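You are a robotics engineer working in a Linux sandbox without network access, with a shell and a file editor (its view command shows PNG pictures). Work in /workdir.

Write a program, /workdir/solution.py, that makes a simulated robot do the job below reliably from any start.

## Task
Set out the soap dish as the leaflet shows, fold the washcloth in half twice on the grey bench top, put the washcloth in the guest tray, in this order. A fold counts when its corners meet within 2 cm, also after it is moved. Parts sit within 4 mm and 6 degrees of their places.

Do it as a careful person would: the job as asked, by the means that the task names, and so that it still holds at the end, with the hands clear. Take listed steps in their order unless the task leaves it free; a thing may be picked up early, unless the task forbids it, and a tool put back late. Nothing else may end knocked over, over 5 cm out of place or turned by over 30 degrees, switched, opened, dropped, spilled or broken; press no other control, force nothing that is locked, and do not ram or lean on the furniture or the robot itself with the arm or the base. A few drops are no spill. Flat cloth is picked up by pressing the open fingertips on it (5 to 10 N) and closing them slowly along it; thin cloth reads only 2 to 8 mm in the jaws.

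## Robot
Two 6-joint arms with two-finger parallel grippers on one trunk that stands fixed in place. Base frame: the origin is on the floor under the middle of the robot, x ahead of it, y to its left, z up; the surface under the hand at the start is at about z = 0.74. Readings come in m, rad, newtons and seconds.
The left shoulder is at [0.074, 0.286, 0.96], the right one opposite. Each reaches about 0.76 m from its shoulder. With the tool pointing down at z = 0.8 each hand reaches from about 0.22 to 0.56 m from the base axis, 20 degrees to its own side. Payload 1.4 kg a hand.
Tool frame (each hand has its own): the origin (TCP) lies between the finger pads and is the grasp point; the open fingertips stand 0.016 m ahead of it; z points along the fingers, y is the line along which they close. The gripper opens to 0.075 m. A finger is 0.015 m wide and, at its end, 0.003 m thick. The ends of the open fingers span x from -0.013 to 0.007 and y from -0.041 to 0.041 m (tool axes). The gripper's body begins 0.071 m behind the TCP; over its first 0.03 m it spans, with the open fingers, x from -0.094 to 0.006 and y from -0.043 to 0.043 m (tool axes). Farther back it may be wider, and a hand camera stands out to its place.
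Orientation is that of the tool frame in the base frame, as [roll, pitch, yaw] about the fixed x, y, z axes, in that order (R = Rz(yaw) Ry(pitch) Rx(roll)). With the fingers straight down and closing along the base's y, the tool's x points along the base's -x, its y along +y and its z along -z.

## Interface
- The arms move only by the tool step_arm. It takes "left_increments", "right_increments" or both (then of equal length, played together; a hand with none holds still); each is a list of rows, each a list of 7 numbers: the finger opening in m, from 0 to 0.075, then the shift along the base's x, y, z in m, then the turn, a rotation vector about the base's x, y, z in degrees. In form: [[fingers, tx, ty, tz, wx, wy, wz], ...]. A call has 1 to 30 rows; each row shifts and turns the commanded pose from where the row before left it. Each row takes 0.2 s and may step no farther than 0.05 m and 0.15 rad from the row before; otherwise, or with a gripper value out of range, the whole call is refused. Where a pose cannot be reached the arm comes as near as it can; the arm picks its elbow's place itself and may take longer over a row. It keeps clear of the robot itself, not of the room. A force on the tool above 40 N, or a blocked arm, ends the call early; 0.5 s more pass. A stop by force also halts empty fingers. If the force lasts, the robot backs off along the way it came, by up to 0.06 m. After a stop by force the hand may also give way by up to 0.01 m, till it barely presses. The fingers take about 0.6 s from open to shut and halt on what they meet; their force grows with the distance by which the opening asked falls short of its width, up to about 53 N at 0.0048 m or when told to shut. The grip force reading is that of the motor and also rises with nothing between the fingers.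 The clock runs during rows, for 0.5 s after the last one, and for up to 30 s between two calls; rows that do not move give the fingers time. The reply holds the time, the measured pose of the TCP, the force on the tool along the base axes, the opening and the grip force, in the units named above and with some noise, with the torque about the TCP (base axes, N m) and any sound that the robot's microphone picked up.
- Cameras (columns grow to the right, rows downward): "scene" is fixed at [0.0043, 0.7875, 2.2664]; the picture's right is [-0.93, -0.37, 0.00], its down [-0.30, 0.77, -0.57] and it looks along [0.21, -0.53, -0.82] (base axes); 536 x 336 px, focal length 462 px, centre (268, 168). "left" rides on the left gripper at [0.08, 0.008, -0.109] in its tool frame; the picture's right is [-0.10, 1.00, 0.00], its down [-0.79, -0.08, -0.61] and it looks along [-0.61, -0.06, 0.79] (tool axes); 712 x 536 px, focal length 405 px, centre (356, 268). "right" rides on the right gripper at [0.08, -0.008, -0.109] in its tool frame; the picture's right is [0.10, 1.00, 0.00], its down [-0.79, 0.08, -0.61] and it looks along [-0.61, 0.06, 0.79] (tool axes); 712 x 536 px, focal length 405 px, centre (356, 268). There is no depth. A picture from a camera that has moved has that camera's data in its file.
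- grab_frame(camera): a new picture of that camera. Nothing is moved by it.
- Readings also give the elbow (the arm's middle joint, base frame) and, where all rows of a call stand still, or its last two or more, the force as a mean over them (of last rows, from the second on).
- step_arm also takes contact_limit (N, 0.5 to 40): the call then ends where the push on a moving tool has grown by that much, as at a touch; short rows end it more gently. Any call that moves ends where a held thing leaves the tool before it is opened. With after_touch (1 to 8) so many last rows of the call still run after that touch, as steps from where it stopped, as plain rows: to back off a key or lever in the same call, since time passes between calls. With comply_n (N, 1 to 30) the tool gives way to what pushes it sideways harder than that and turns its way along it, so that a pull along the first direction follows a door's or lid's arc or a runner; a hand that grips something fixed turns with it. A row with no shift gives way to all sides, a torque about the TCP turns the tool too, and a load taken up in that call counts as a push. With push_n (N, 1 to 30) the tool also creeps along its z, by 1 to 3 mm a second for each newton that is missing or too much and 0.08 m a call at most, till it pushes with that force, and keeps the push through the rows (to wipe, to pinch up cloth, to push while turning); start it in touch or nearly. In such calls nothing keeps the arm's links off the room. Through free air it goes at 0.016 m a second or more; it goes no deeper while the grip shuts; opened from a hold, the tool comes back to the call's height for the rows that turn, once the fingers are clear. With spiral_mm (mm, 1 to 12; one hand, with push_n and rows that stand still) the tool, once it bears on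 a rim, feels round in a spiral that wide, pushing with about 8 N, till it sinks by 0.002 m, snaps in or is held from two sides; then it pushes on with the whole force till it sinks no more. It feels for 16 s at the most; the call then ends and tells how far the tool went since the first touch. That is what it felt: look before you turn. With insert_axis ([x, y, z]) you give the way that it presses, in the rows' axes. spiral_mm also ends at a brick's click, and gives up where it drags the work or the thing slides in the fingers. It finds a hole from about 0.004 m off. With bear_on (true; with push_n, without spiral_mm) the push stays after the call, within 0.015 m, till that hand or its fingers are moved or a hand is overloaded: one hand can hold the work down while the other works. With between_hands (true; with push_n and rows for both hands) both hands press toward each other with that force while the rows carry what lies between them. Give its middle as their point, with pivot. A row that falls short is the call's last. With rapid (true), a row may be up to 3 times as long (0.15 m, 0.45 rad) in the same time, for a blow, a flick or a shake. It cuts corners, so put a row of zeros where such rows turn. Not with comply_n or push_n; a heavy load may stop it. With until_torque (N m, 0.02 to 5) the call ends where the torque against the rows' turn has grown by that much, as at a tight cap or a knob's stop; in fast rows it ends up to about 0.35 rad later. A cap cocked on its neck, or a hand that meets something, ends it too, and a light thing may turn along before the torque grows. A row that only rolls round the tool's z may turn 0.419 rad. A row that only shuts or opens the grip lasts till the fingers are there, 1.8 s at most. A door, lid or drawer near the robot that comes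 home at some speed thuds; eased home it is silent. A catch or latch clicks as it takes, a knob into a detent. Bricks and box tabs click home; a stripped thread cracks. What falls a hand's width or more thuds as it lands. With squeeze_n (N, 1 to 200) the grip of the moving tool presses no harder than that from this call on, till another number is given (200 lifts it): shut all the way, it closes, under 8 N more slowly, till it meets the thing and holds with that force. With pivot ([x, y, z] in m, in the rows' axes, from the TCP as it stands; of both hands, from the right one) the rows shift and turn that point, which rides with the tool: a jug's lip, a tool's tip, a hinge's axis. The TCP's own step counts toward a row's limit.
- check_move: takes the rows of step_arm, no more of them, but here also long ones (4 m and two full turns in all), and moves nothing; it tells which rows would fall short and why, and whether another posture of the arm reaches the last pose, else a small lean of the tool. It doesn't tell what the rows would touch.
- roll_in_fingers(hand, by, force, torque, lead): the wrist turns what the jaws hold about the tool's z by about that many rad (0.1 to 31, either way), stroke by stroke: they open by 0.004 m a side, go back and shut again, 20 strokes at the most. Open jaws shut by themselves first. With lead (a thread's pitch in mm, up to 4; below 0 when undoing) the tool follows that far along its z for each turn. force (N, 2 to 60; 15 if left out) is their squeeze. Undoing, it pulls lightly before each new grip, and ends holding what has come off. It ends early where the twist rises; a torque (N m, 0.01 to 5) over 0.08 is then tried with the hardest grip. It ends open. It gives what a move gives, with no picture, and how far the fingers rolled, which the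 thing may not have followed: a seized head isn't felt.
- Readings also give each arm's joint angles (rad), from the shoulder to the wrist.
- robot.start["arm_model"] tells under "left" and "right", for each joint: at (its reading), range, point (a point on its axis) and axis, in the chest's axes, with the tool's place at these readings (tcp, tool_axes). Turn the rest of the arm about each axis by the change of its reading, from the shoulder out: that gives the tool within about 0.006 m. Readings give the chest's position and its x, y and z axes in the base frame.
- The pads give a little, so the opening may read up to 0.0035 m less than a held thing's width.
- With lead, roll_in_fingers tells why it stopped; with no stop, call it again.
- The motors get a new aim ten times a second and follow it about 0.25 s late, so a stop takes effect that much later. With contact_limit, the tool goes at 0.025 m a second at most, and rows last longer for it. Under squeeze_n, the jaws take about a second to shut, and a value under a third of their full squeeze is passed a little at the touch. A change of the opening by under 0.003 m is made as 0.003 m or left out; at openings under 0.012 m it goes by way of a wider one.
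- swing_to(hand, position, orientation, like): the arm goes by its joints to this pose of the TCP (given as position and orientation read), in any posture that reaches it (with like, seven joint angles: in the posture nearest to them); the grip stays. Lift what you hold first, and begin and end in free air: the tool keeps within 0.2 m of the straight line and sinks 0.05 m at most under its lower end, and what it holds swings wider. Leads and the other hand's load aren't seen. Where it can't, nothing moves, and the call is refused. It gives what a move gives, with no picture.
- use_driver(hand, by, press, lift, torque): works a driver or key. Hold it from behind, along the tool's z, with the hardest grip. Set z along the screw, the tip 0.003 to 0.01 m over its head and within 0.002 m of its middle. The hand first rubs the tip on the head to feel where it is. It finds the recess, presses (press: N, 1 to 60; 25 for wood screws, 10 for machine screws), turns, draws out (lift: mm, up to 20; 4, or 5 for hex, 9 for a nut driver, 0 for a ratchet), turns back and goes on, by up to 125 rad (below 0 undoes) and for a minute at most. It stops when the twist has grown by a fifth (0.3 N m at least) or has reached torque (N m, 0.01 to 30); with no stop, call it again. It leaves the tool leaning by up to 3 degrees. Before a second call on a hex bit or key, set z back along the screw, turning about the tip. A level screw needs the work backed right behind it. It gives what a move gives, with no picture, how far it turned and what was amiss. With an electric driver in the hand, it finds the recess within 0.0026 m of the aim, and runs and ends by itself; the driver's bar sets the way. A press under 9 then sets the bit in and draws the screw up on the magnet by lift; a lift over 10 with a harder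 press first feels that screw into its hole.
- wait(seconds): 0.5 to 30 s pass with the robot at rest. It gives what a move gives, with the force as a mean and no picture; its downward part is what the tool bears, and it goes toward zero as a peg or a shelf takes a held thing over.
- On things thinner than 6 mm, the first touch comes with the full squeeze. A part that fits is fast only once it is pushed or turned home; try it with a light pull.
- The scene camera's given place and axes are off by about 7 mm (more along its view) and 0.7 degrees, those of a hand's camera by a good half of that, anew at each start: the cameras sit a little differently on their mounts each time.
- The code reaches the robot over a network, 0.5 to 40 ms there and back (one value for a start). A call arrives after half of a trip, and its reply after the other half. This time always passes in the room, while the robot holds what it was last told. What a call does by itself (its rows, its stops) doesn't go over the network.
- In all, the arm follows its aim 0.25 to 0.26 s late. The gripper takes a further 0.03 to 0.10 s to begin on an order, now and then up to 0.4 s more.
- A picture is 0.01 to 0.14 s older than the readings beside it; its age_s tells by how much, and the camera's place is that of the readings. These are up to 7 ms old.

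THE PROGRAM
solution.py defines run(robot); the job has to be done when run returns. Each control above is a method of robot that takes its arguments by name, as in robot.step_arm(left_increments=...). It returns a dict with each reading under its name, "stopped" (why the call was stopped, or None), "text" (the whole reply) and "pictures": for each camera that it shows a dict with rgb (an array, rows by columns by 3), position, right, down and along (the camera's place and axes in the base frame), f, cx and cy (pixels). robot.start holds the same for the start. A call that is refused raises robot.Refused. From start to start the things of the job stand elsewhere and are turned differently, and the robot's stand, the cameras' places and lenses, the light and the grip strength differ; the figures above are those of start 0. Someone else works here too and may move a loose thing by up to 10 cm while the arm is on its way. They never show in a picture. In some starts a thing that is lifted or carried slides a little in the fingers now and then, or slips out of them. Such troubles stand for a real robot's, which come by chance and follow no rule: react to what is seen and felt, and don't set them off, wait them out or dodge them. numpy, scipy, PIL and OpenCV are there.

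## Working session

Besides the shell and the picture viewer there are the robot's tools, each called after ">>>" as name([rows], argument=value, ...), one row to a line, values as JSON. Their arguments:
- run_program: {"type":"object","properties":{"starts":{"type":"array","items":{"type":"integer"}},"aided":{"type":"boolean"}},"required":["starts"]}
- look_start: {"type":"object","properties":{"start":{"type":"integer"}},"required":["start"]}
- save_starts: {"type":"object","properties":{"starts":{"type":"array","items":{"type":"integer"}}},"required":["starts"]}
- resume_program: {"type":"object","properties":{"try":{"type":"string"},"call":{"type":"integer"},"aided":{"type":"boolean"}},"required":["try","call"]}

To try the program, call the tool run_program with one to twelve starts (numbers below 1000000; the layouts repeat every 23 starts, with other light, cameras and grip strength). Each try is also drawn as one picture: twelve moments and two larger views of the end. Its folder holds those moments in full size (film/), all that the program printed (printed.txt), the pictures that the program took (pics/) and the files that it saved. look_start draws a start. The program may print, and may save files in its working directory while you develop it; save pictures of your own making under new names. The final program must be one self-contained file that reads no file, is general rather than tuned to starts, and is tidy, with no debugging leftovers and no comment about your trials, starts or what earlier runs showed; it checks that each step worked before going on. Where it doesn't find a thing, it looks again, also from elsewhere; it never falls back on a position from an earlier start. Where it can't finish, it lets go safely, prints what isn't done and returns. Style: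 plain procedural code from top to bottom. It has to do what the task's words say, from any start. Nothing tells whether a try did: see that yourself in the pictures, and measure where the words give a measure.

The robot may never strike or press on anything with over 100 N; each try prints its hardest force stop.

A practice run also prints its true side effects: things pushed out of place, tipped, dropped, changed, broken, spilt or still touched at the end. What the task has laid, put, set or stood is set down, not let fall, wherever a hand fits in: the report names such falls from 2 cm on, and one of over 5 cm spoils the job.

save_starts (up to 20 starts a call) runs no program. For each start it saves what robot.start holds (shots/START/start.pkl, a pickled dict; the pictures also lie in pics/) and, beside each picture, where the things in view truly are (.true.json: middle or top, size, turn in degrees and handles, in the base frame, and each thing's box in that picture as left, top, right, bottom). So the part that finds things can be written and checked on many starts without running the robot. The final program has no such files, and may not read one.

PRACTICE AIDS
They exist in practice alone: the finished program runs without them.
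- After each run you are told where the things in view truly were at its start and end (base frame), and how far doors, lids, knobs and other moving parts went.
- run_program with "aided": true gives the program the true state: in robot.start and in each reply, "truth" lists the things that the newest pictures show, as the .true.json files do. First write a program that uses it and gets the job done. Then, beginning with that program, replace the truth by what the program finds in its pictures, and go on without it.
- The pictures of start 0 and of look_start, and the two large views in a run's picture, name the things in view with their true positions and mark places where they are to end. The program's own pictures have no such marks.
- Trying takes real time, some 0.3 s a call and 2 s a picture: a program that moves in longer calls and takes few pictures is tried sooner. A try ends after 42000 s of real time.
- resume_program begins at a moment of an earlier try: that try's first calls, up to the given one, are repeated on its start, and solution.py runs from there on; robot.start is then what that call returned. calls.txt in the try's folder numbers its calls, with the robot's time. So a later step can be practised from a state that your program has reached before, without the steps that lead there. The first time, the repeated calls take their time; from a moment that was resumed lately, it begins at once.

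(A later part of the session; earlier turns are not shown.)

```bash
cd /workdir; ls; wc -l src/*.py; cat src/50_cloth.py
```

```text
__pycache__
dev
pics
runs
shots
solution.py
src
src_before_031
src_before_032
start0
view
   416 src/10_arm.py
   483 src/20_see.py
   183 src/30_survey.py
   538 src/40_parts.py
   651 src/50_cloth.py
    52 src/60_job.py
  2323 total


# ------------------------------------------------------------------ seeing the cloth

SIDE = 0.272    # of the cloth when it lies flat
FINE = 0.001    # cell of its outline

# By the number of its folds: the size of the cloth's outline; how far that size, its sides and its corners
# may be off; and the level of its edge.
FOLDED_SIZE = np.array([(0.275, 0.275), (0.139, 0.281), (0.138, 0.142)])
FOLDED_PLAY = np.array([(0.011, 0.011, 0.008, 0.011), (0.008, 0.013, 0.013, 0.014), (0.011, 0.011, 0.011, 0.014)])
EDGE_LEVEL = (0.002, 0.006, 0.012)


def cloth_outline(views, middle, level=0.002, span=0.3):
    """The outline of the green patch near middle that all the views agree on: points 1 mm apart,
    anticlockwise, and for each whether it is the cloth's own edge and not that of a view."""
    grid = grid_over(middle[:2] - span, middle[:2] + span, FINE)
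    green, seen = np.ones(grid.shape[:2], bool), np.zeros(grid.shape[:2], bool)
    for view in views:
        view = view | {"blind": ndimage.maximum_filter(view["blind"], 15)}
        tone, shown = from_above(view, cv2.blur(shade(view, GREEN), (3, 3)), BENCH_Z + level, grid)
        green &= (tone > 0.27) | (shown == 0)
        seen |= shown > 0
    mask = cv2.morphologyEx((green & seen).astype(np.uint8), cv2.MORPH_CLOSE, np.ones((3, 3)))
    _, labels, stats, centres = cv2.connectedComponentsWithStats(cv2.morphologyEx(mask, cv2.MORPH_OPEN, np.ones((3, 3))))
    pieces = (stats[:, cv2.CC_STAT_AREA] > 800) & (np.linalg.norm(centres * FINE - span, axis=1) < 0.2)
    mask = (pieces[labels] & (labels > 0)).astype(np.uint8)
    if not mask.any():
        return None
    mask |= cv2.fillConvexPoly(0 * mask, cv2.convexHull(cv2.findNonZero(mask)), 1) & ~seen
    contour = max(cv2.findContours(mask, cv2.RETR_EXTERNAL, cv2.CHAIN_APPROX_NONE)[0], key=cv2.contourArea)
    if cv2.contourArea(contour) * FINE ** 2 < 0.004:
        return None
    columns, rows = contour[::-1 if cv2.contourArea(contour, True) > 0 else 1, 0].T
    points = ndimage.gaussian_filter1d(grid[rows, columns], 1.0, axis=0, mode="wrap")
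    along = np.cumsum(np.linalg.norm(points - np.roll(points, 1, 0), axis=1))
    even = np.searchsorted(along, np.arange(0, along[-1], FINE))
    sure = ndimage.minimum_filter(seen, 7, mode="constant")[rows, columns]
    return {"points": points[even], "sure": sure[even], "area": cv2.contourArea(contour) * FINE ** 2,
            "middle": np.r_[(points.min(0) + points.max(0)) / 2, BENCH_Z]}


def grip_points(outline):
    """The outline's corners, and some places between them: for each its place, its heading into the cloth,
    and how unlike a square's corner it is."""
    points = outline["points"] @ [1, 1j]
    legs = {count: (np.roll(points, -count) - points, np.roll(points, count) - points) for count in (12, 32)}
    near, far = (np.angle(behind / (ahead + 1e-9)) % (2 * np.pi) for ahead, behind in legs.values())
    costs = (np.maximum(near - 95 * DEG, 0) / (15 * DEG)) ** 2 + ((far - 90 * DEG) / (25 * DEG)) ** 2
    sharp = (near + far == ndimage.minimum_filter1d(near + far, 41, mode="wrap")) & (np.maximum(near, far) < 135 * DEG)
    blunt = (np.arange(len(points)) % 30 == 0) & (far < 190 * DEG) & ~ndimage.maximum_filter1d(sharp, 41, mode="wrap")
    usable = ndimage.minimum_filter1d(outline["sure"], 25, mode="wrap") & (bench_margin(outline["points"]) > -0.005)
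    return [{"place": np.r_[outline["points"][i], BENCH_Z], "inwards": np.angle(legs[32][0][i]) + far[i] / 2,
             "cost": min(costs[i], 10) if sharp[i] else 12} for i in np.flatnonzero((sharp | blunt) & usable)]


def box_of(outline, yaw=0.0):
    """The four straight sides that follow an outline, as a box whose x axis is near yaw: its pose, size and
    corners (near right, far right, far left, near left), and how far the outline strays from it."""
    points = outline["points"]
    angle = cv2.minAreaRect((points * 1000).astype(np.float32))[2] * DEG
    axes = yaw_matrix(yaw + wrap(angle - yaw, np.pi / 2))[:2, :2]
    local = points @ axes
    low, high = local.min(0), local.max(0)
    lines = {}
    for axis in (0, 1):
        inner = outline["sure"] & (abs(local[:, 1 - axis] - (low + high)[1 - axis] / 2) < 0.42 * (high - low)[1 - axis])
        for end, edge in ((-1, low[axis]), (1, high[axis])):
            side = local[inner & (abs(local[:, axis] - edge) < 0.25 * (high - low)[axis])]
            lines[axis, end] = np.polyfit(side[:, 1 - axis], side[:, axis], 1) if len(side) > 30 else (0.0, edge)
    corners = []
    for sx, sy in ((-1, -1), (1, -1), (1, 1), (-1, 1)):
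        (a, b), (c, d) = lines[0, sx], lines[1, sy]
        corners.append(axes @ np.linalg.solve([[1, -a], [-c, 1]], [b, d]))
    corners = np.c_[corners, np.full(4, BENCH_Z)]
    along, across = np.array([[-1, 1, 1, -1], [-1, -1, 1, 1]]) @ corners / 2
    both = unit(along) + unit(np.cross(across, UP))
    strays = [abs(cv2.pointPolygonTest(corners[:, :2].astype(np.float32), point, True))
              for point in points[outline["sure"]].tolist()]
    return {"pose": (corners.mean(0), yaw_matrix(np.arctan2(both[1], both[0]))), "corners": corners,
            "size": np.linalg.norm([along, across], axis=1), "stray": max(strays, default=1.0),
            "gaps": np.linalg.norm(points - corners[:, None, :2], axis=2).min(1)}


def lies_folded(box, folds, slack=1.0):
    """Whether a box is that of the cloth with so many neat folds."""
    size = box["size"] if folds == 1 else np.sort(box["size"])
    return (np.r_[abs(size - FOLDED_SIZE[folds]), box["stray"], box["gaps"].max()] < slack * FOLDED_PLAY[folds]).all()


def look_at_cloth(middle, folds):
    """The cloth's outline in pictures from both hands, with the fingers shut and out of the way."""
    for _ in range(3):
        views = []
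        for hand in HANDS:
            ARM[hand]["grip"] = 0.0
            views.append(go_look(hand, np.r_[middle[:2], BENCH_Z], 0.42 - 0.05 * folds, lean=-25 * DEG, above=(5 + 4 * folds) * DEG))
        outline = cloth_outline([view for view in views if view], middle, EDGE_LEVEL[folds])
        if not outline or np.linalg.norm((outline["middle"] - middle)[:2]) < 0.06:
            break
        middle = outline["middle"]
    dbg("BOX", folds, bx(outline and box_of(outline)), outline and outline["area"] / SIDE ** 2, cloth_log(f"look {folds}"))
    return outline


def find_cloth(folds=0):
    """Looks for the cloth where the fixed camera shows it, and then all over the bench."""
    for hand in HANDS:
        park(hand)
    middle = work_place(SIDE / 2)
    rough = cloth_outline([look("scene")], middle, span=0.36)
    for place in ([rough["middle"]] if rough else []) + [middle, middle - 0.15 * Y, middle + 0.15 * Y]:
        outline = look_at_cloth(place, folds)
        if outline:
            return outline
    return None


def work_place(half_width):
    """The middle of the free part of the bench that both hands reach, for a cloth of this half width."""
    position, axes = THINGS["tray"]
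    tray_edge = position[1] + abs(axes[1, :2]) @ SHAPES["tray"]["size"][:2] / 2
    y = min(max(0.02, tray_edge + half_width + 0.04), BENCH["left"] - half_width - 0.03)
    return np.array([max(BENCH["front"] + 0.165, 0.41), y, BENCH_Z])


def fold_place(half_width):
    """Where the middle of a fold is laid down, with the rest of the cloth beyond it."""
    return np.array([max(BENCH["front"] + 0.05, 0.315), work_place(half_width)[1], BENCH_Z])


# ------------------------------------------------------------------ handling the cloth

TRY = {}


def clears_stand(hand, pose):
    """Whether the hand's camera keeps ahead of the robot's own stand, or above it."""
    tcp = chain(hand, joints_for(hand, [pose])[0][0])[0]
    camera = tcp[0] + tcp[1] @ (ARM[hand]["camera"][0] + TIP)
    return camera[0] > 0.2 or camera[2] > 0.885


def pinch_pose(hand, point, yaw, least=10 * DEG):
    """The fingertips' pose for a pinch at this point, leaning as little as the reach allows; or None."""
    for lean in [*np.arange(least, 33 * DEG, 2 * DEG), 4 * DEG]:
        pose = point, tool_axes(yaw, lean)
        if in_reach(hand, [pose, raised(pose, 0.06)], 0.06) and clears_stand(hand, pose):
            return pose
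    return None


def glide(stops, step=0.02, **options):
    """Takes the fingertips through these poses without a halt, tipping the tools where the reach needs it.
    If the call is cut short, they go on from where they are."""
    last, paths = {hand: hand_pose(hand) for hand in stops[0]}, {hand: [] for hand in stops[0]}
    for stop in stops:
        count = 1 + int(max(apart(last[hand], pose, 0.18) for hand, pose in stop.items()) / step)
        for hand, pose in stop.items():
            paths[hand] += [lifted_joints(hand, between(last[hand], pose, (i + 1) / count)) for i in range(count)]
        last = stop
    for _ in range(3):
        if follow(paths, **options):
            break
        reached = sum(np.linalg.norm(path - ARM[hand]["q"], axis=1) for hand, path in paths.items()).argmin()
        paths = {hand: path[reached:] for hand, path in paths.items()}


def shifted(poses, shift):
    return {hand: (pose[0] + shift, pose[1]) for hand, pose in poses.items()}


def holds_cloth(hands):
    return all(ARM[hand]["width"] > 0.001 for hand in hands)


def hover_over(hand, pose, opening, level=0.002, height=0.06):
    """Goes over a place where the cloth is to be pinched, and gives its outline as seen from there."""
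    ARM[hand]["grip"] = opening
    travel(hand, raised(pose, height), 0.84)
    return cloth_outline([still_look(hand)], pose[0], level)


def poise(poses):
    """Brings the fingertips to these poses with care that both stand equally high."""
    move(poses, 0.012)
    for slack in (0.0015, 0.0015, 0.0018, 0.0022, 0.003):
        off = {hand: joints_for(hand, [pose])[0] for hand, pose in poses.items() if apart(hand_pose(hand), pose, 0.12) > slack}
        if off:
            follow(off)


def shut_slowly(hands):
    widths = {hand: min(ARM[hand]["width"], ARM[hand]["grip"]) for hand in hands}
    steps = np.arange(1, 3 + max(max(widths.values()) - 0.012, 0) // 0.004) * 0.004
    return send({hand: still_rows(list(np.where(width - steps > 0.0119, width - steps, 0.0)) + [0.0, 0.0])
                 for hand, width in widths.items()}, squeeze_n=200)


def pinch(poses, thickness=0.003, force=7):
    """Presses the open fingertips on the cloth and closes them slowly along it."""
    poise(shifted(poses, (thickness + 0.007) * UP))
    dbg("over", pinch_log(poses))
    move(shifted(poses, (thickness - 0.002) * UP), 0.005, touching=True)
    for _ in range(3):
        press(poses, force)
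        dbg("pressed", pinch_log(poses))
        if shut_slowly(poses):
            break
    dbg("closed", pinch_log(poses))
    for hand in poses:
        ARM[hand]["grip"] = 0.0
    return holds_cloth(poses)


def release(hands, opening=0.03):
    """Opens the fingers on cloth that lies on something, and draws them back clear of it."""
    for hand in hands:
        ARM[hand]["grip"] = opening
    for _ in range(2):
        if send({hand: still_rows([opening] * 3) for hand in hands}):
            break
    poses = {hand: hand_pose(hand) for hand in hands}
    glide([{hand: (pose[0] + 0.06 * UP - 0.07 * pose[1][:, 2] * [1, 1, 0], pose[1]) for hand, pose in poses.items()}], 0.014)


def drape(ends, way, path):
    """Lays down cloth that hangs from the hands, so that it trails behind them. They go along way to the
    poses ends; path tells how far before and how high over these they pass."""
    stops = [shifted(ends, height * UP - before * way) for before, height in path]
    glide(stops[:1], rest=3)
    dbg("hanging", cloth_log("hanging"), [ps(hand_pose(hand)) for hand in ends])
    glide(stops[1:], 0.015)
    dbg("draped", pinch_log(stops[-1]), cloth_log("draped"))
    held = holds_cloth(ends)
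    release(ends)
    return held


def path_onto_bench(length, thickness):
    """A path for drape that drags the lower edge a good way, so that no corner stays tucked under."""
    return [(length + 0.085, length + 0.022), (length + 0.06, length - 0.008), (length, length - 0.032),
            (0.04, 0.04), (0.0, 0.008 + thickness)]


# ------------------------------------------------------------------ spreading the cloth

def corner_grip(hand, corner, way):
    """How to pinch a corner so that it lies untwisted once the hands have drawn the cloth along way:
    the cost, the pose of the pinch and the hand's last heading; None if out of reach."""
    side = 1 if hand == "left" else -1
    for cost, across in enumerate(np.array([45, 70, -45, 90, 20, 0, -20]) * DEG):   # best across an edge
        twist, last = side * way[0] * across, 90 * DEG + way[0] * (45 * DEG - across)
        inset = 0.022 + 0.003 * abs(np.sin(2 * twist)) - 0.003 * np.sin(twist) ** 2
        point = corner["place"] + inset * heading(corner["inwards"] - 10 * DEG * np.sin(2 * twist))
        pose = last < 120 * DEG and pinch_pose(hand, point, corner["inwards"] + twist)
        if pose:
            return corner["cost"] + 0.3 * cost, pose, -side * np.clip(last, 40 * DEG, 90 * DEG)
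    return None


def choose_corners(outline, tried):
    """The two places of the outline that most likely are the ends of one of the cloth's edges, and the way to
    draw them. tried lists pairs of places that have been taken before, with what that counts against them."""
    points, plans = grip_points(outline), []
    grips = {(hand, i, sign): corner_grip(hand, point, sign * X)
             for hand in HANDS for i, point in enumerate(points) for sign in (-1, 1)}
    for (i, left), (j, right) in permutations(enumerate(points), 2):
        edge = left["place"] - right["place"]
        sign = 1 if np.cross(edge, outline["points"].mean(0) @ np.eye(2, 3) - right["place"])[2] > 0 else -1
        pair = grips["left", i, sign], grips["right", j, sign]
        if all(pair) and 0.16 < np.linalg.norm(edge) < SIDE + 0.025 and unit(edge)[1] > 0.4:
            cost = pair[0][0] + pair[1][0] - np.linalg.norm(edge) / 0.03 - 5 * unit(edge)[1] + sign
            cost += sum(blame for *ends, blame in tried if np.linalg.norm(np.array(ends) - [left["place"], right["place"]]) < 0.05)
            plans.append((cost, {"left": left, "right": right}, sign * X))
    dbg("corners", [(c["place"][:2].round(3).tolist(), round(c["inwards"] / DEG), round(float(c["cost"]), 1)) for c in points if c["cost"] < 12])
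    dbg("pairs", [(round(float(p[0]), 1), p[1]["left"]["place"][:2].round(3).tolist(), p[1]["right"]["place"][:2].round(3).tolist(), int(p[2][0])) for p in sorted(plans, key=lambda p: p[0])[:3]])
    return min(plans, key=lambda plan: plan[0])[1:] if plans else None


def pinch_corner(hand, corner, way):
< truncated lines 303-352 >
...ft")[0] - hand_pose("right")[0]) / 2, 0.106)
    glide([{hand: raised(hand_pose(hand), 0.08) for hand in HANDS}, parted(half)])
    while half < 0.165 and holds_cloth(HANDS) and (hand_pose("left")[0] - hand_pose("right")[0])[1] / 2 > half - 0.003:
        half += 0.006
        glide([parted(half)])
        dbg("stretch", half, (hand_pose("left")[0] - hand_pose("right")[0]) / 2)
    if not holds_cloth(HANDS):
        trail_out(max(HANDS, key=lambda hand: ARM[hand]["width"]))
        return places
    ends = parted(half, middle[0] + 0.125 * way[0], BENCH_Z)
    sweep = ((0.28, 0.29), (0.25, 0.24), (0.2, 0.205), (0.08, 0.2))   # combs the lower corners backwards
    glide([shifted(ends, height * UP - before * way) for before, height in sweep])
    glide([shifted(ends, 0.29 * UP - 0.08 * way)])
    drape(ends, way, [(0.3, 0.29), (0.275, 0.245), (0.22, 0.19), (0.115, 0.085), (0.0, 0.012)])
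    return [ends[hand][0] + 0.016 * (way + side * Y) for hand, side in zip(HANDS, (1, -1))]


def shake_out(outline):
    """Lifts the cloth by one corner, so that it falls open, and lays it down on the free part of the bench."""
    grips = [(corner_grip(hand, point, -X), hand, point) for hand in HANDS for point in grip_points(outline)]
    grip, hand, point = min(grips, key=lambda entry: entry[0][0] if entry[0] else np.inf, default=(None,) * 3)
    if grip:
        park(OTHER[hand])
        if pinch_corner(hand, point, -X):
            glide([{hand: raised(hand_pose(hand), 0.32)}])
            trail_out(hand)


def lay_flat(outline, tried):
    """Spreads the cloth till the pictures show it flat. Gives its last outline, and whether it is."""
    for attempt in range(10):
        if not outline or lies_folded(box_of(outline), 0, 1 + 0.1 * attempt):
            return outline, bool(outline)
        choice = choose_corners(outline, tried)
        places = spread(*choice) if choice else shake_out(outline)
        outline = find_cloth()
        if outline and places:
            tried = tried + [(*places, 1.5 + 20 * max(1 - outline["area"] / SIDE ** 2, 0))]
    return outline, False


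# ------------------------------------------------------------------ folding the cloth

def box_near(outline, box):
    """The box as a closer look shows it, if it still lies there."""
    seen = outline and box_of(outline, yaw_of(box["pose"][1]))
    dbg("box near", bx(seen))
    return seen if seen and np.linalg.norm(seen["pose"][0] - box["pose"][0]) < 0.03 else None


def close_view(hand, box):
    """A close picture from one hand that shows all of the box."""
    middle, ARM[hand]["grip"] = box["pose"][0], 0.0
    swing = yaw_of(box["pose"][1]) - bearing(hand, middle)
    return go_look(hand, middle, 0.14 + 0.6 * box["size"].max(), swing, -12 * DEG, above=16 * DEG)


def box_in(view, box, level):
    return view and box_near(cloth_outline([view], box["pose"][0], level), box)


def side_grip(hand, box):
    """The pose for a pinch at the middle of the box's left or right side."""
    side = 1 if hand == "left" else -1
    axes = box["pose"][1]
    point = box["corners"][[2, 3] if hand == "left" else [0, 1]].mean(0) + axes @ [0.0035 + 0.0015 * side, -side * 0.02, 0]
    return pinch_pose(hand, point, yaw_of(axes) - side * np.pi / 2, 12 * DEG)


def pinch_sides(box, opening):
    poses = {}
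    for hand in HANDS:
        pose = side_grip(hand, box)
        seen = pose and box_near(hover_over(hand, pose, opening), box)
        poses[hand] = seen and side_grip(hand, seen)
        if not poses[hand]:
            return None
    dbg("fold 1 at", [ps(p) for p in poses.values()])
    if pinch(poses):
        dbg("pinched", cloth_log("pinched"), look("left") and look("right") and "")
        return poses
    return release(HANDS)


def fold_first(box):
    """Pinches the flat cloth at the middle of both sides, lifts it till the halves hang together, and lays it down."""
    opening = 0.05
    poses = pinch_sides(box, opening)
    if not poses:
        return False
    length = SIDE / 2 - opening / 2 + 0.003
    glide([shifted(poses, (length + 0.025) * UP)])
    half = np.linalg.norm(poses["left"][0] - poses["right"][0]) / 2 + 0.001
    middle = fold_place(SIDE / 2)
    ends = {hand: tipped((middle + side * half * Y, tool_axes(-side * np.pi / 2, 12 * DEG)), X, 30 * DEG)
            for hand, side in zip(HANDS, (1, -1))}
    return drape(ends, -X, path_onto_bench(length, 0.006))


def slide(hand, grip, frame, goal, thickness):
    """Presses the open fingertips on the cloth and slides it, so that frame comes to goal."""
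    ARM[hand]["grip"] = 0.07
    travel(hand, raised(grip, 0.05), 0.84)
    poise({hand: raised(grip, thickness + 0.007)})
    move({hand: raised(grip, thickness - 0.002)}, 0.005, touching=True)
    press([hand], 3)
    held = compose(inverse(frame), raised(grip, hand_pose(hand)[0][2] - grip[0][2]))
    beyond = goal[0] + 0.007 * unit(goal[0] - frame[0]), goal[1]
    count = 2 + int(apart(frame, beyond, 0.1) / 0.008)
    poses = [compose(between(frame, beyond, (i + 1) / count), held) for i in range(count)]
    dbg("slide room", joints_for(hand, poses)[1].min())
    follow({hand: [lifted_joints(hand, pose) for pose in poses]}, push=3)
    back_off(hand, 0.06)


def over_the_edge(box):
    """Slides the strip till its left end stands out over the bench's edge, and gives its box there."""
    for _ in range(5):
        view = close_view("left", box)
        box = box_in(view, box, 0.006)
        if not box:
            return None
        (middle, axes), end, edge = box["pose"], box["corners"][[2, 3]].mean(0), BENCH["left"]
        if end[1] > edge - 0.03:
            edge = bench_edge([view], 1, edge - 0.025, edge + 0.025, (BENCH["front"] + 0.02, 0.55))
        dbg("overhang", end[1] - edge, edge)
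        if 0.02 < end[1] - edge < 0.037 and abs(yaw_of(axes)) < 6 * DEG:
            return box
        goal = flat_pose(fold_place(SIDE / 2)[0] + 0.052, edge + 0.028 - box["size"][1] / 2, BENCH_Z, 0)
        slide("left", (end - 0.065 * axes[:, 1], axes @ tool_axes(-np.pi / 2, 5 * DEG)), box["pose"], goal, 0.006)
        box = box | {"pose": goal}
    return None


def fold_second(box):
    """Takes both layers of the strip's end where it stands out over the edge, and lays it on the other end."""
    box = over_the_edge(box)
    if not box:
        return False
    corners, way = box["corners"], -box["pose"][1][:, 1]
    start, end = (corners[far] + 0.035 * unit(corners[near] - corners[far]) for far, near in ((2, 3), (1, 0)))
    radius = SIDE / 2 - 0.018
    for tilt, lean in product(np.array([55, 50, 45]) * DEG, np.array([10, 15, 20, 25]) * DEG):
        upright = tool_axes(yaw_of(box["pose"][1]), lean)
        grip = tipped((start + 0.018 * way + 0.005 * UP, upright), way, tilt)
        if in_reach("left", [grip, (grip[0] - 0.05 * way, grip[1])], 0.08):
            break
    dbg("end grip", tilt / DEG, lean / DEG)
    ARM["left"]["grip"] = 0.07
    travel("left", (grip[0] - 0.05 * way + 0.01 * UP, grip[1]), 0.84)
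    poise({"left": grip})
    shut_slowly(["left"])
    ARM["left"]["grip"] = 0.0
    dbg("end gripped", look("left") and "", cloth_log("gripped"))
    if ARM["left"]["width"] < 0.0015:
        release(["left"])
        return False
    arc = [(-0.97, 0.25, -45), (-0.5, 0.72, -15), (0, 0.85, 10), (0.5, 0.68, 30), (0.85, 0.38, 45)]
    stops = [((start + end) / 2 + radius * (along * way + height * UP), tilt) for along, height, tilt in arc]
    stops.append((end - (0.018 - TRY["over"]) * way + 0.018 * UP, 50))
    glide([{"left": tipped((point, upright), -way, tilt * DEG)} for point, tilt in stops], 0.013)
    dbg("end down", look("left") and "", cloth_log("down"))
    held = holds_cloth(["left"])
    release(["left"], 0.016)
    return held


def fold_again(outline, folds):
    """Makes the next fold of a cloth that has so many, anew if the fingers miss it. Gives its outline after that."""
    for _ in range(3):
        (fold_first, fold_second)[folds](box_of(outline))
        outline = find_cloth(folds + 1)
        if not outline or not lies_folded(box_of(outline), folds, 1.5):
            break
    return outline


def fold_twice():
    """Gives the box of the neatly folded cloth, or None. After a fold that comes out askew it begins anew."""
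    outline, tried = find_cloth(), []
    for slack in (1.0, 1.0, 1.15, 1.3, 1.5):
        outline, flat = lay_flat(outline, tried)
        checkpoint("flat")
        outline = flat and fold_again(outline, 0)
        if not outline:
            break
        tried = [(*box_of(outline)["corners"][[3, 0]], 12)]   # the ends of the fold are no corners of the cloth
        checkpoint("half")
        if lies_folded(box_of(outline), 1, slack):
            outline = fold_again(outline, 1)
            checkpoint("quarter")
            if outline and lies_folded(box_of(outline), 2, slack):
                return box_of(outline)
    return None


# ------------------------------------------------------------------ bringing the cloth to the tray

def way_in():
    """The middle of the tray's compartment, and the easiest way into it over one of its outer walls."""
    well, axes = compose(THINGS["tray"], flat_pose(0, WELL_Y, TRAY_FLOOR, 0))
    best = bearing("right", well) - 115 * DEG
    return well, heading(max(yaw_of(axes) + np.array([0, 90, 180]) * DEG, key=lambda yaw: np.cos(yaw - best)))


def turn_to_hand(box):
    """Slides the folded cloth round, so that its box's near side comes to face the right arm."""
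    place = work_place(SIDE / 2) + 0.045 * Y
    goal = flat_pose(*place, bearing("right", place) + 10 * DEG)
    if apart(box["pose"], goal) < 0.03:
        return box
    box = box_in(close_view("left", box), box, EDGE_LEVEL[2])
    if box:
        midway = yaw_of(box["pose"][1]) + wrap(yaw_of(goal[1]) - yaw_of(box["pose"][1])) / 2
        grip = compose(box["pose"], (np.zeros(3), tool_axes(bearing("left", place) - midway, 10 * DEG)))
        slide("left", grip, box["pose"], goal, 0.012)
        dbg("turned", layer_log("turned", goal[1][:, 0]))
    return box and box | {"pose": goal}


def held_at(point, inwards, tilt):
    """The right fingertips' pose on the folded cloth's edge, with one finger over the other."""
    return {"right": tipped((point, tool_axes(np.arctan2(-inwards[0], inwards[1]))), inwards, tilt * DEG)}


def take_folded(box):
    """Slides one finger along the bench top under the near side of the box, grips all layers and lifts them."""
    box = box_in(close_view("right", box), box, EDGE_LEVEL[2])
    if not box:
        return False
    inwards, (tilt, depth, opening) = box["pose"][1][:, 0], TRY["take"]
    outside = (box["corners"][[0, 3]].mean(0) - 0.014 * inwards + 0.002 * UP
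               + opening / 2 * (np.cos(tilt * DEG) * inwards + np.sin(tilt * DEG) * UP))
    ARM["right"]["grip"] = opening
    travel("right", held_at(outside - 0.02 * inwards + 0.03 * UP, inwards, tilt)["right"], 0.84)
    poise(held_at(outside + 0.008 * UP, inwards, tilt))
    move(held_at(outside - 0.001 * UP, inwards, tilt), 0.005, touching=True)
    press(["right"], 1.5)
    dbg("on bench", pinch_log(held_at(outside, inwards, tilt)), layer_log("before", inwards))
    under = np.r_[(outside + (0.014 + depth) * inwards)[:2], hand_pose("right")[0][2]]
    move(held_at(under, inwards, tilt), 0.005, touching=True, push=1.5)
    dbg("under", pinch_log(held_at(under, inwards, tilt)), look("right") and "")
    shut_slowly(["right"])
    ARM["right"]["grip"] = 0.0
    dbg("closed", pinch_log(held_at(under, inwards, tilt)), layer_log("gripped", inwards), look("right") and "")
    if ARM["right"]["width"] < 0.0055:
        release(["right"], opening)
        return False
    lift_folded(inwards, tilt)
    return holds_cloth(["right"])


def lift_folded(inwards, tilt):
    start = hand_pose("right")[0]
    glide([held_at(start + 0.045 * UP + 0.005 * inwards, inwards, tilt),
           held_at(np.r_[(start + 0.05 * inwards)[:2], BENCH_Z + 0.18], inwards, 15)], 0.014)


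def lay_folded(middle, way):
    """Lowers the hanging cloth and draws it along way, over the tray's wall, till it lies about this middle."""
    glide([held_at(middle - 0.115 * way + 0.175 * UP, -way, 15)], 0.016, rest=3)
    dbg("at wall", layer_log("hanging", -way))
    end = TRY["end"]
    path = ((-0.1, 0.115, 20), (-0.045, 0.085, TRY["mid"]), (0.005, 0.045, end), (0.045, 0.02, end))
    if TRY["inside"]:
        path = ((-0.075, 0.165, 15), (-0.07, 0.11, 20), (-0.02, 0.08, TRY["mid"]), (0.02, 0.045, end), (0.052, 0.02, end))
    stops = [held_at(middle + along * way + up * UP, -way, tilt) for along, up, tilt in path]
    glide(stops, 0.011)
    dbg("in", pinch_log(stops[-1]), layer_log("laid", -way))


def cloth_at_tray():
    """The cloth's outline, if it lies in the tray's compartment or half over its wall."""
    well, ARM["right"]["grip"] = way_in()[0], 0.0
    views = [go_look("right", well, 0.28, swing, -15 * DEG, above=16 * DEG) for swing in (-0.4, 0.4)]
    found = measure(views[0], "tray", THINGS["tray"], 0.12)
    note_tray(found["pose"] if found else THINGS["tray"])
    well = way_in()[0]
    outline = cloth_outline([view for view in views if view], well, TRAY_FLOOR + EDGE_LEVEL[2], 0.17)
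    dbg("BOX tray", bx(outline and box_of(outline)), "well", well, outline and overhang(outline), cloth_log("tray"))
    return outline if outline and np.linalg.norm(outline["middle"] - well) < 0.11 else None


def overhang(outline):
    """How far the cloth stands out of the tray's compartment."""
    return abs((outline["points"] - way_in()[0][:2]) @ THINGS["tray"][1][:2, :2]).max() - WELL / 2


def draw_in(outline):
    """Slides cloth that lies partly on the tray's wall to the middle of the compartment."""
    well = way_in()[0]
    shift = (well - outline["middle"]) * [1, 1, 0]
    point = well - shift + 0.045 * unit(shift)
    yaw = bearing("right", point)
    grip = pinch_pose("right", point, yaw + wrap(np.arctan2(shift[1], shift[0]) - yaw, np.pi), 5 * DEG)
    if grip:
        slide("right", grip, (point, LEVEL), (point + shift, LEVEL), 0.012)


def put_in_tray(box):
    """Brings the folded cloth into the tray. Gives its outline there, or None if it lost its shape on the way."""
    box = box | {"pose": compose(box["pose"], flat_pose(0, 0, 0, -np.pi / 2 * (TRY["side"] - 1)))}
    for _ in range(4):
        box = turn_to_hand(box) or box
        find_tray_with("right")
        if take_folded(box):
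            lay_folded(*way_in())
            release(["right"], TRY["release"])
            outline = cloth_at_tray()
            for _ in range(2):
                if outline and overhang(outline) > 0.003:
                    draw_in(outline)
                    outline = cloth_at_tray()
            if outline:
                return outline
        outline = find_cloth(2)
        box = outline and box_of(outline, yaw_of(box["pose"][1]))
        if not box or not lies_folded(box, 2, 1.5):
            break
    return None
```

```bash
cd /workdir; cat src/60_job.py; cat dev/x15.py; cat dev/e14.py; cat dev/e13.py
```

```text
# ------------------------------------------------------------------ the job

def see_to_cloth():
    """Folds the cloth and lays it in the tray; if it gets there untidy, takes it out and begins anew.
    Tells what is left undone, or None."""
    for last in (False, False, True):
        box = fold_twice()
        if not box:
            return "the washcloth isn't folded, nor in the tray"
        outline = put_in_tray(box)
        checkpoint("stowed")
        if outline and overhang(outline) < 0.006 and lies_folded(box_of(outline), 2, 1.3):
            return None
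        if outline and not last:
            shake_out(outline)
    return "the washcloth doesn't lie neatly folded in the tray"


def do_job():
    """Takes the steps in their order. Tells what is left undone, or None."""
    if not survey():
        return "the tray or a part of the soap dish wasn't found, so nothing is set out or folded"
    checkpoint("survey")
    for name in PARTS:
        if not set_out(name):
            return f"the {name} isn't in its place, and the washcloth isn't folded, nor in the tray"
        checkpoint(name)
    checkpoint("parts")
    return see_to_cloth()


def clear_hands():
    """Sets down whatever a hand still holds, and takes both hands away."""
    for hand in HANDS:
        if ARM[hand]["grip"] == 0 and ARM[hand]["width"] > 0.002:
            position, axes = hand_pose(hand)
            move({hand: (np.r_[position[:2], BENCH_Z + 0.008], axes)}, 0.01, touching=True, contact_limit=10)
            let_go(hand)
    for hand in HANDS:
        park(hand)


def run(robot):
    set_up(robot)
    try:
        undone = do_job()
    except robot.Refused as refusal:
        undone = f"the job was broken off, because a call was refused ({refusal})"
    clear_hands()
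    print(f"Not done: {undone}." if undone else "The soap dish is set out, and the folded washcloth lies in the tray.")
def corner_log(tag, box):
    """offsets of the four corners in the box's axes (x = along right edge, away; y = towards S2)"""
    look('scene'); c = true_cloth()
    if 'ORDER' not in TRY: TRY['ORDER'] = np.argsort(c[:, 2])
    c = c[TRY['ORDER']]; A = box['pose'][1]
    if 'C0' not in TRY: TRY['C0'] = c.mean(0)
    d = (c - c.mean(0)) * 1000
    xy = max(np.linalg.norm((a - b)[:2]) for a in d for b in d)
    line = f"{tag} x {(d @ A[:, 0]).round().astype(int).tolist()} y {(d @ A[:, 1]).round().astype(int).tolist()} z {((c[:, 2] - BENCH_Z) * 1000).round().astype(int).tolist()} xy {xy:.0f} moved {((c.mean(0) - TRY['C0']) @ A * 1000).round()[:2]} top {(ROBOT['link'].truth['washcloth']['top_z'] - BENCH_Z) * 1000:.0f} w {ARM['left']['width']} {ARM['right']['width']}"
    dbg('CORNERS', line); print(ROBOT['link'].n, line.replace(', ', ',')); TRY['XY'] = xy
    return ''
def spatula_at(edge, inwards, tilt, opening, depth, height=0.002):
    return held_at(edge + depth * inwards + height * UP + opening / 2 * (np.cos(tilt * DEG) * inwards + np.sin(tilt * DEG) * UP), inwards, tilt)
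def spatula_down(edge, inwards, tilt, opening, force=1.5):
    ARM["right"]["grip"] = opening
    travel("right", spatula_at(edge, inwards, tilt, opening, -0.034, 0.032)["right"], 0.84)
    poise(spatula_at(edge, inwards, tilt, opening, -0.014, 0.010))
    move(spatula_at(edge, inwards, tilt, opening, -0.014, 0.001), 0.005, touching=True)
    press(["right"], force)
    p = spatula_at(edge, inwards, tilt, opening, -0.014)
    dbg("on bench", pinch_log(p))
    return 0.002 + hand_pose("right")[0][2] - p["right"][0][2]
def spat(hand, edge, inwards, tilt, opening, depth, height=0.002):
    return {hand: spatula_at(edge, inwards, tilt, opening, depth, height)["right"]}
def spat_down(hand, edge, inwards, tilt, opening, force=1.5):
    ARM[hand]["grip"] = opening
    travel(hand, spat(hand, edge, inwards, tilt, opening, -0.034, 0.032)[hand], 0.84)
    poise(spat(hand, edge, inwards, tilt, opening, -0.014, 0.010))
    move(spat(hand, edge, inwards, tilt, opening, -0.014, 0.001), 0.005, touching=True)
    press([hand], force)
    p = spat(hand, edge, inwards, tilt, opening, -0.014)
    dbg("on bench", pinch_log(p))
    return 0.002 + hand_pose(hand)[0][2] - p[hand][0][2]
def hold_down(point, yaw, lean, force=4):
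    ARM['left']['grip'] = 0.07; grip = point, tool_axes(yaw, lean)
    travel('left', raised(grip, 0.06), 0.84)
    move({'left': raised(grip, 0.010)}, 0.007, touching=True)
    press(['left'], force)
def variant():
    n = int(open('/workdir/dev/variant.txt').read()); open('/workdir/dev/variant.txt', 'w').write(str(n + 1)); return n
def prop_up(box, lift=0.06):
    ex, ey = box['pose'][1][:, 0], box['pose'][1][:, 1]
    edge = box['corners'][0] + 0.03 * ey
    ARM['left']['grip'] = 0.06
    travel('left', spat('left', edge, ex, 45, 0.06, -0.014, 0.03)['left'], 0.84)
    poise(spat('left', edge, ex, 45, 0.06, -0.010, 0.010))
    move(spat('left', edge, ex, 45, 0.06, -0.010, 0.001), 0.005, touching=True)
    press(['left'], 1.5)
    p = spat('left', edge, ex, 45, 0.06, -0.010); dbg('on bench', pinch_log(p))
    h = 0.003 + hand_pose('left')[0][2] - p['left'][0][2]
    p = spat('left', edge, ex, 45, 0.06, 0.006, h)
    move(p, 0.005, touching=True); dbg('under', pinch_log(p)); look('left')
    shut_slowly(['left']); ARM['left']['grip'] = 0.0; look('left')
    start = hand_pose('left')
    glide([{'left': (start[0] + lift * UP + 0.015 * ex + 0.008 * ey, start[1])}], 0.012)
    return start
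def bite_corner(box, start, off=0.04, tilt=62, depth=0.03):
    ex, ey = box['pose'][1][:, 0], box['pose'][1][:, 1]
    edge = box['corners'][1] - off * ex
    ARM['right']['grip'] = 0.07
    travel('right', spat('right', edge, ey, tilt, 0.07, -0.03, 0.02)['right'], 0.84)
    poise(spat('right', edge, ey, tilt, 0.07, -0.012, 0.003)); look('right')
    p = spat('right', edge, ey, tilt, 0.07, depth, 0.003)
    move(p, 0.007, touching=True); dbg(pinch_log(p)); look('right'); corner_log('in', box)
    glide([{'left': (start[0] - 0.008 * ex, start[1])}], 0.012); look('right')
    ARM['right']['grip'] = 0.045
    move(spat('right', edge, ey, tilt, 0.045, depth - 0.008, 0.006), 0.004, touching=True)
    shut_slowly(['right']); ARM['right']['grip'] = 0.0; look('right'); corner_log('shut', box)
    release(['left'], 0.04); corner_log('left off', box)
def carry_corner(box, off=0.04, tilt=62, end=45):
    ex, ey = box['pose'][1][:, 0], box['pose'][1][:, 1]
    start = hand_pose("right")[0]
    glide([held_at(start + 0.045 * UP + 0.005 * ey, ey, tilt), held_at(np.r_[(start + 0.05 * ey)[:2], BENCH_Z + 0.19], ey, 10)], 0.014)
    look('right'); corner_log('hanging', box)
    well, way = way_in(); middle = well + (0.068 - off) * np.cross(UP, way)
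    glide([held_at(middle - 0.09 * way + 0.185 * UP, -way, 10)], 0.016, rest=3); look('right')
    path = ((-0.07, 0.135, 12), (-0.025, 0.095, 25), (0.015, 0.055, end), (0.052, 0.022, end))
    glide([held_at(middle + along * way + up * UP, -way, t) for along, up, t in path], 0.011)
    tb = {'pose': (well, yaw_matrix(yaw_of(np.c_[way, way, way]) + 90 * DEG))}
    look('right'); corner_log('laid', tb)
    release(['right'], 0.03); corner_log('released', tb)
    ARM['right']['grip'] = 0.0; go_look("right", well, 0.28, 0, -15 * DEG, above=16 * DEG)
def run(robot):
    restore(robot, '/workdir/runs/032_start47/state_quarter.pkl')
    box = pickle.load(open('/workdir/dev/box47.pkl', 'rb')); v = variant(); print('variant', v)
    corner_log('start', box)
    park('right')
    lb = box_in(close_view('left', box), box, EDGE_LEVEL[2])
    start = prop_up(lb); look('left'); corner_log('lifted', box)
    if ARM['left']['width'] < 0.003: return
    bite_corner(box, start, 0.062)
    if ARM['right']['width'] < 0.003: return
    carry_corner(box, 0.058)
import random
_WALL = time.time(); CAP = 125 * 60
class TimeUp(Exception): pass
_getattr = Proxy.__getattr__
def _capped(s, name):
    if time.time() - _WALL > CAP: raise TimeUp()
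    return _getattr(s, name)
Proxy.__getattr__ = _capped
CYCLE = [0]; LINE = []
_checkpoint = checkpoint
def checkpoint(name):
    _checkpoint(f'{name}{CYCLE[0] or ""}'); dbg('WALL', round((time.time() - _WALL) / 60), 'sim', ROBOT['reply']['time_s'])
    c = true_cloth()
    if c is None: return
    d = lambda i, j: np.linalg.norm((c[i] - c[j])[:2]) * 1000
    if name == 'flat': LINE.append(f"F{min(d(i, i - 1) for i in range(4)):.0f}")
    if name == 'half': LINE.append(f"H{min(max(d(0, 3), d(1, 2)), max(d(0, 1), d(2, 3))):.0f}")
    if name in ('quarter', 'stowed'): LINE.append(f"{name[0].upper()}{max(d(i, j) for i in range(4) for j in range(i)):.0f}")
_spread = spread
def spread(*a): LINE.append('s'); return _spread(*a)
def parts_report():
    t = true_pose('tray'); out = ''
    for n in PARTS:
        p = ROBOT['link'].truth.get(_NAMES[n])
        if p and t:
            o = compose(inverse(seat_of(n, t)), true_pose(n)); out += f"{n[0]}{(o[0]*1000).round().astype(int).tolist()}{round(wrap(yaw_of(o[1]), np.pi) / DEG)}/{p['tilt']} ".replace(', ', ',')
    return out
STARTS = [46, 47, 48, 50, 52, 55, 58, 59, 61, 63, 65, 68]
TAKES = {1: [(45, 0.0, 0.06), (55, 0.008, 0.05), (62, 0.008, 0.05), (45, 0.008, 0.06)],
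         2: [(50, 0.012, 0.06), (58, 0.018, 0.055), (66, 0.018, 0.05), (50, 0.024, 0.06), (58, 0.01, 0.055)]}
def cycles():
    k = STARTS.index(start_number()); r = random.Random(start_number())
    while True:
        TRY.update(over=(0.008, 0.013)[k % 2], side=1 if k % 3 == 2 else 2); LINE.append(f"| S{TRY['side']}")
        box = fold_twice()
        if not box: return LINE.append('gave up')
        box = box | {"pose": compose(box["pose"], flat_pose(0, 0, 0, -np.pi / 2 * (TRY["side"] - 1)))}
        for n in range(30):
            takes = TAKES[TRY['side']]
            TRY.update(take=takes[(k // 3 + k % 3 * 2 + n) % len(takes)], release=r.choice((0.025, 0.04)))
            box = turn_to_hand(box) or box
            if take_folded(box):
                well, way = way_in()
                for end in r.sample((10, 25, 40), 2):
                    TRY.update(end=end, mid=r.choice((25, 45)), inside=r.random() < 0.33)
                    lay_folded(well, way); LINE.append(f"t{TRY['XY']:.0f}")
                    if n == 0: look('right')
                    lift_folded(-way, end)
                place = work_place(SIDE / 2) + 0.045 * Y; way = -heading(bearing("right", place) + 10 * DEG)
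                TRY.update(end=r.choice((10, 25, 40)), mid=35, inside='bench'); TRY['inside'] = 0
                lay_folded(place, way); release(['right'], TRY['release']); layer_log('released', -way); LINE.append(f"b{TRY['XY']:.0f}")
                box = box | {'pose': (place, yaw_matrix(yaw_of(box['pose'][1])))}
            else: LINE.append('miss')
            seen = box_in(close_view('right', box), box, 0.012)
            if not seen:
                outline = find_cloth(2); seen = outline and box_of(outline, yaw_of(box['pose'][1]))
            box = seen; layer_log('seen', box['pose'][1][:, 0] if box else X)
            if not box or TRY['XY'] > 45 or not lies_folded(box, 2, 2.2): break
        CYCLE[0] += 1
def run(robot):
    set_up(Proxy(robot))
    try:
        assert survey()
        checkpoint('survey')
        for name in PARTS:
            try: LINE.append(f'{name} {set_out(name)} {ROBOT["link"].n}')
            except TimeUp: raise
            except Exception:
                dbg(traceback.format_exc()); LINE.append(name + ' EXC')
                for h in HANDS: let_go(h)
            checkpoint(name)
        LINE.append(parts_report()); checkpoint('parts')
        cycles(); clear_hands()
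    except TimeUp: LINE.append('time up')
    except Exception: dbg(traceback.format_exc()); LINE.append('EXC')
    dbg('SUMMARY', *LINE); print(*LINE)
```

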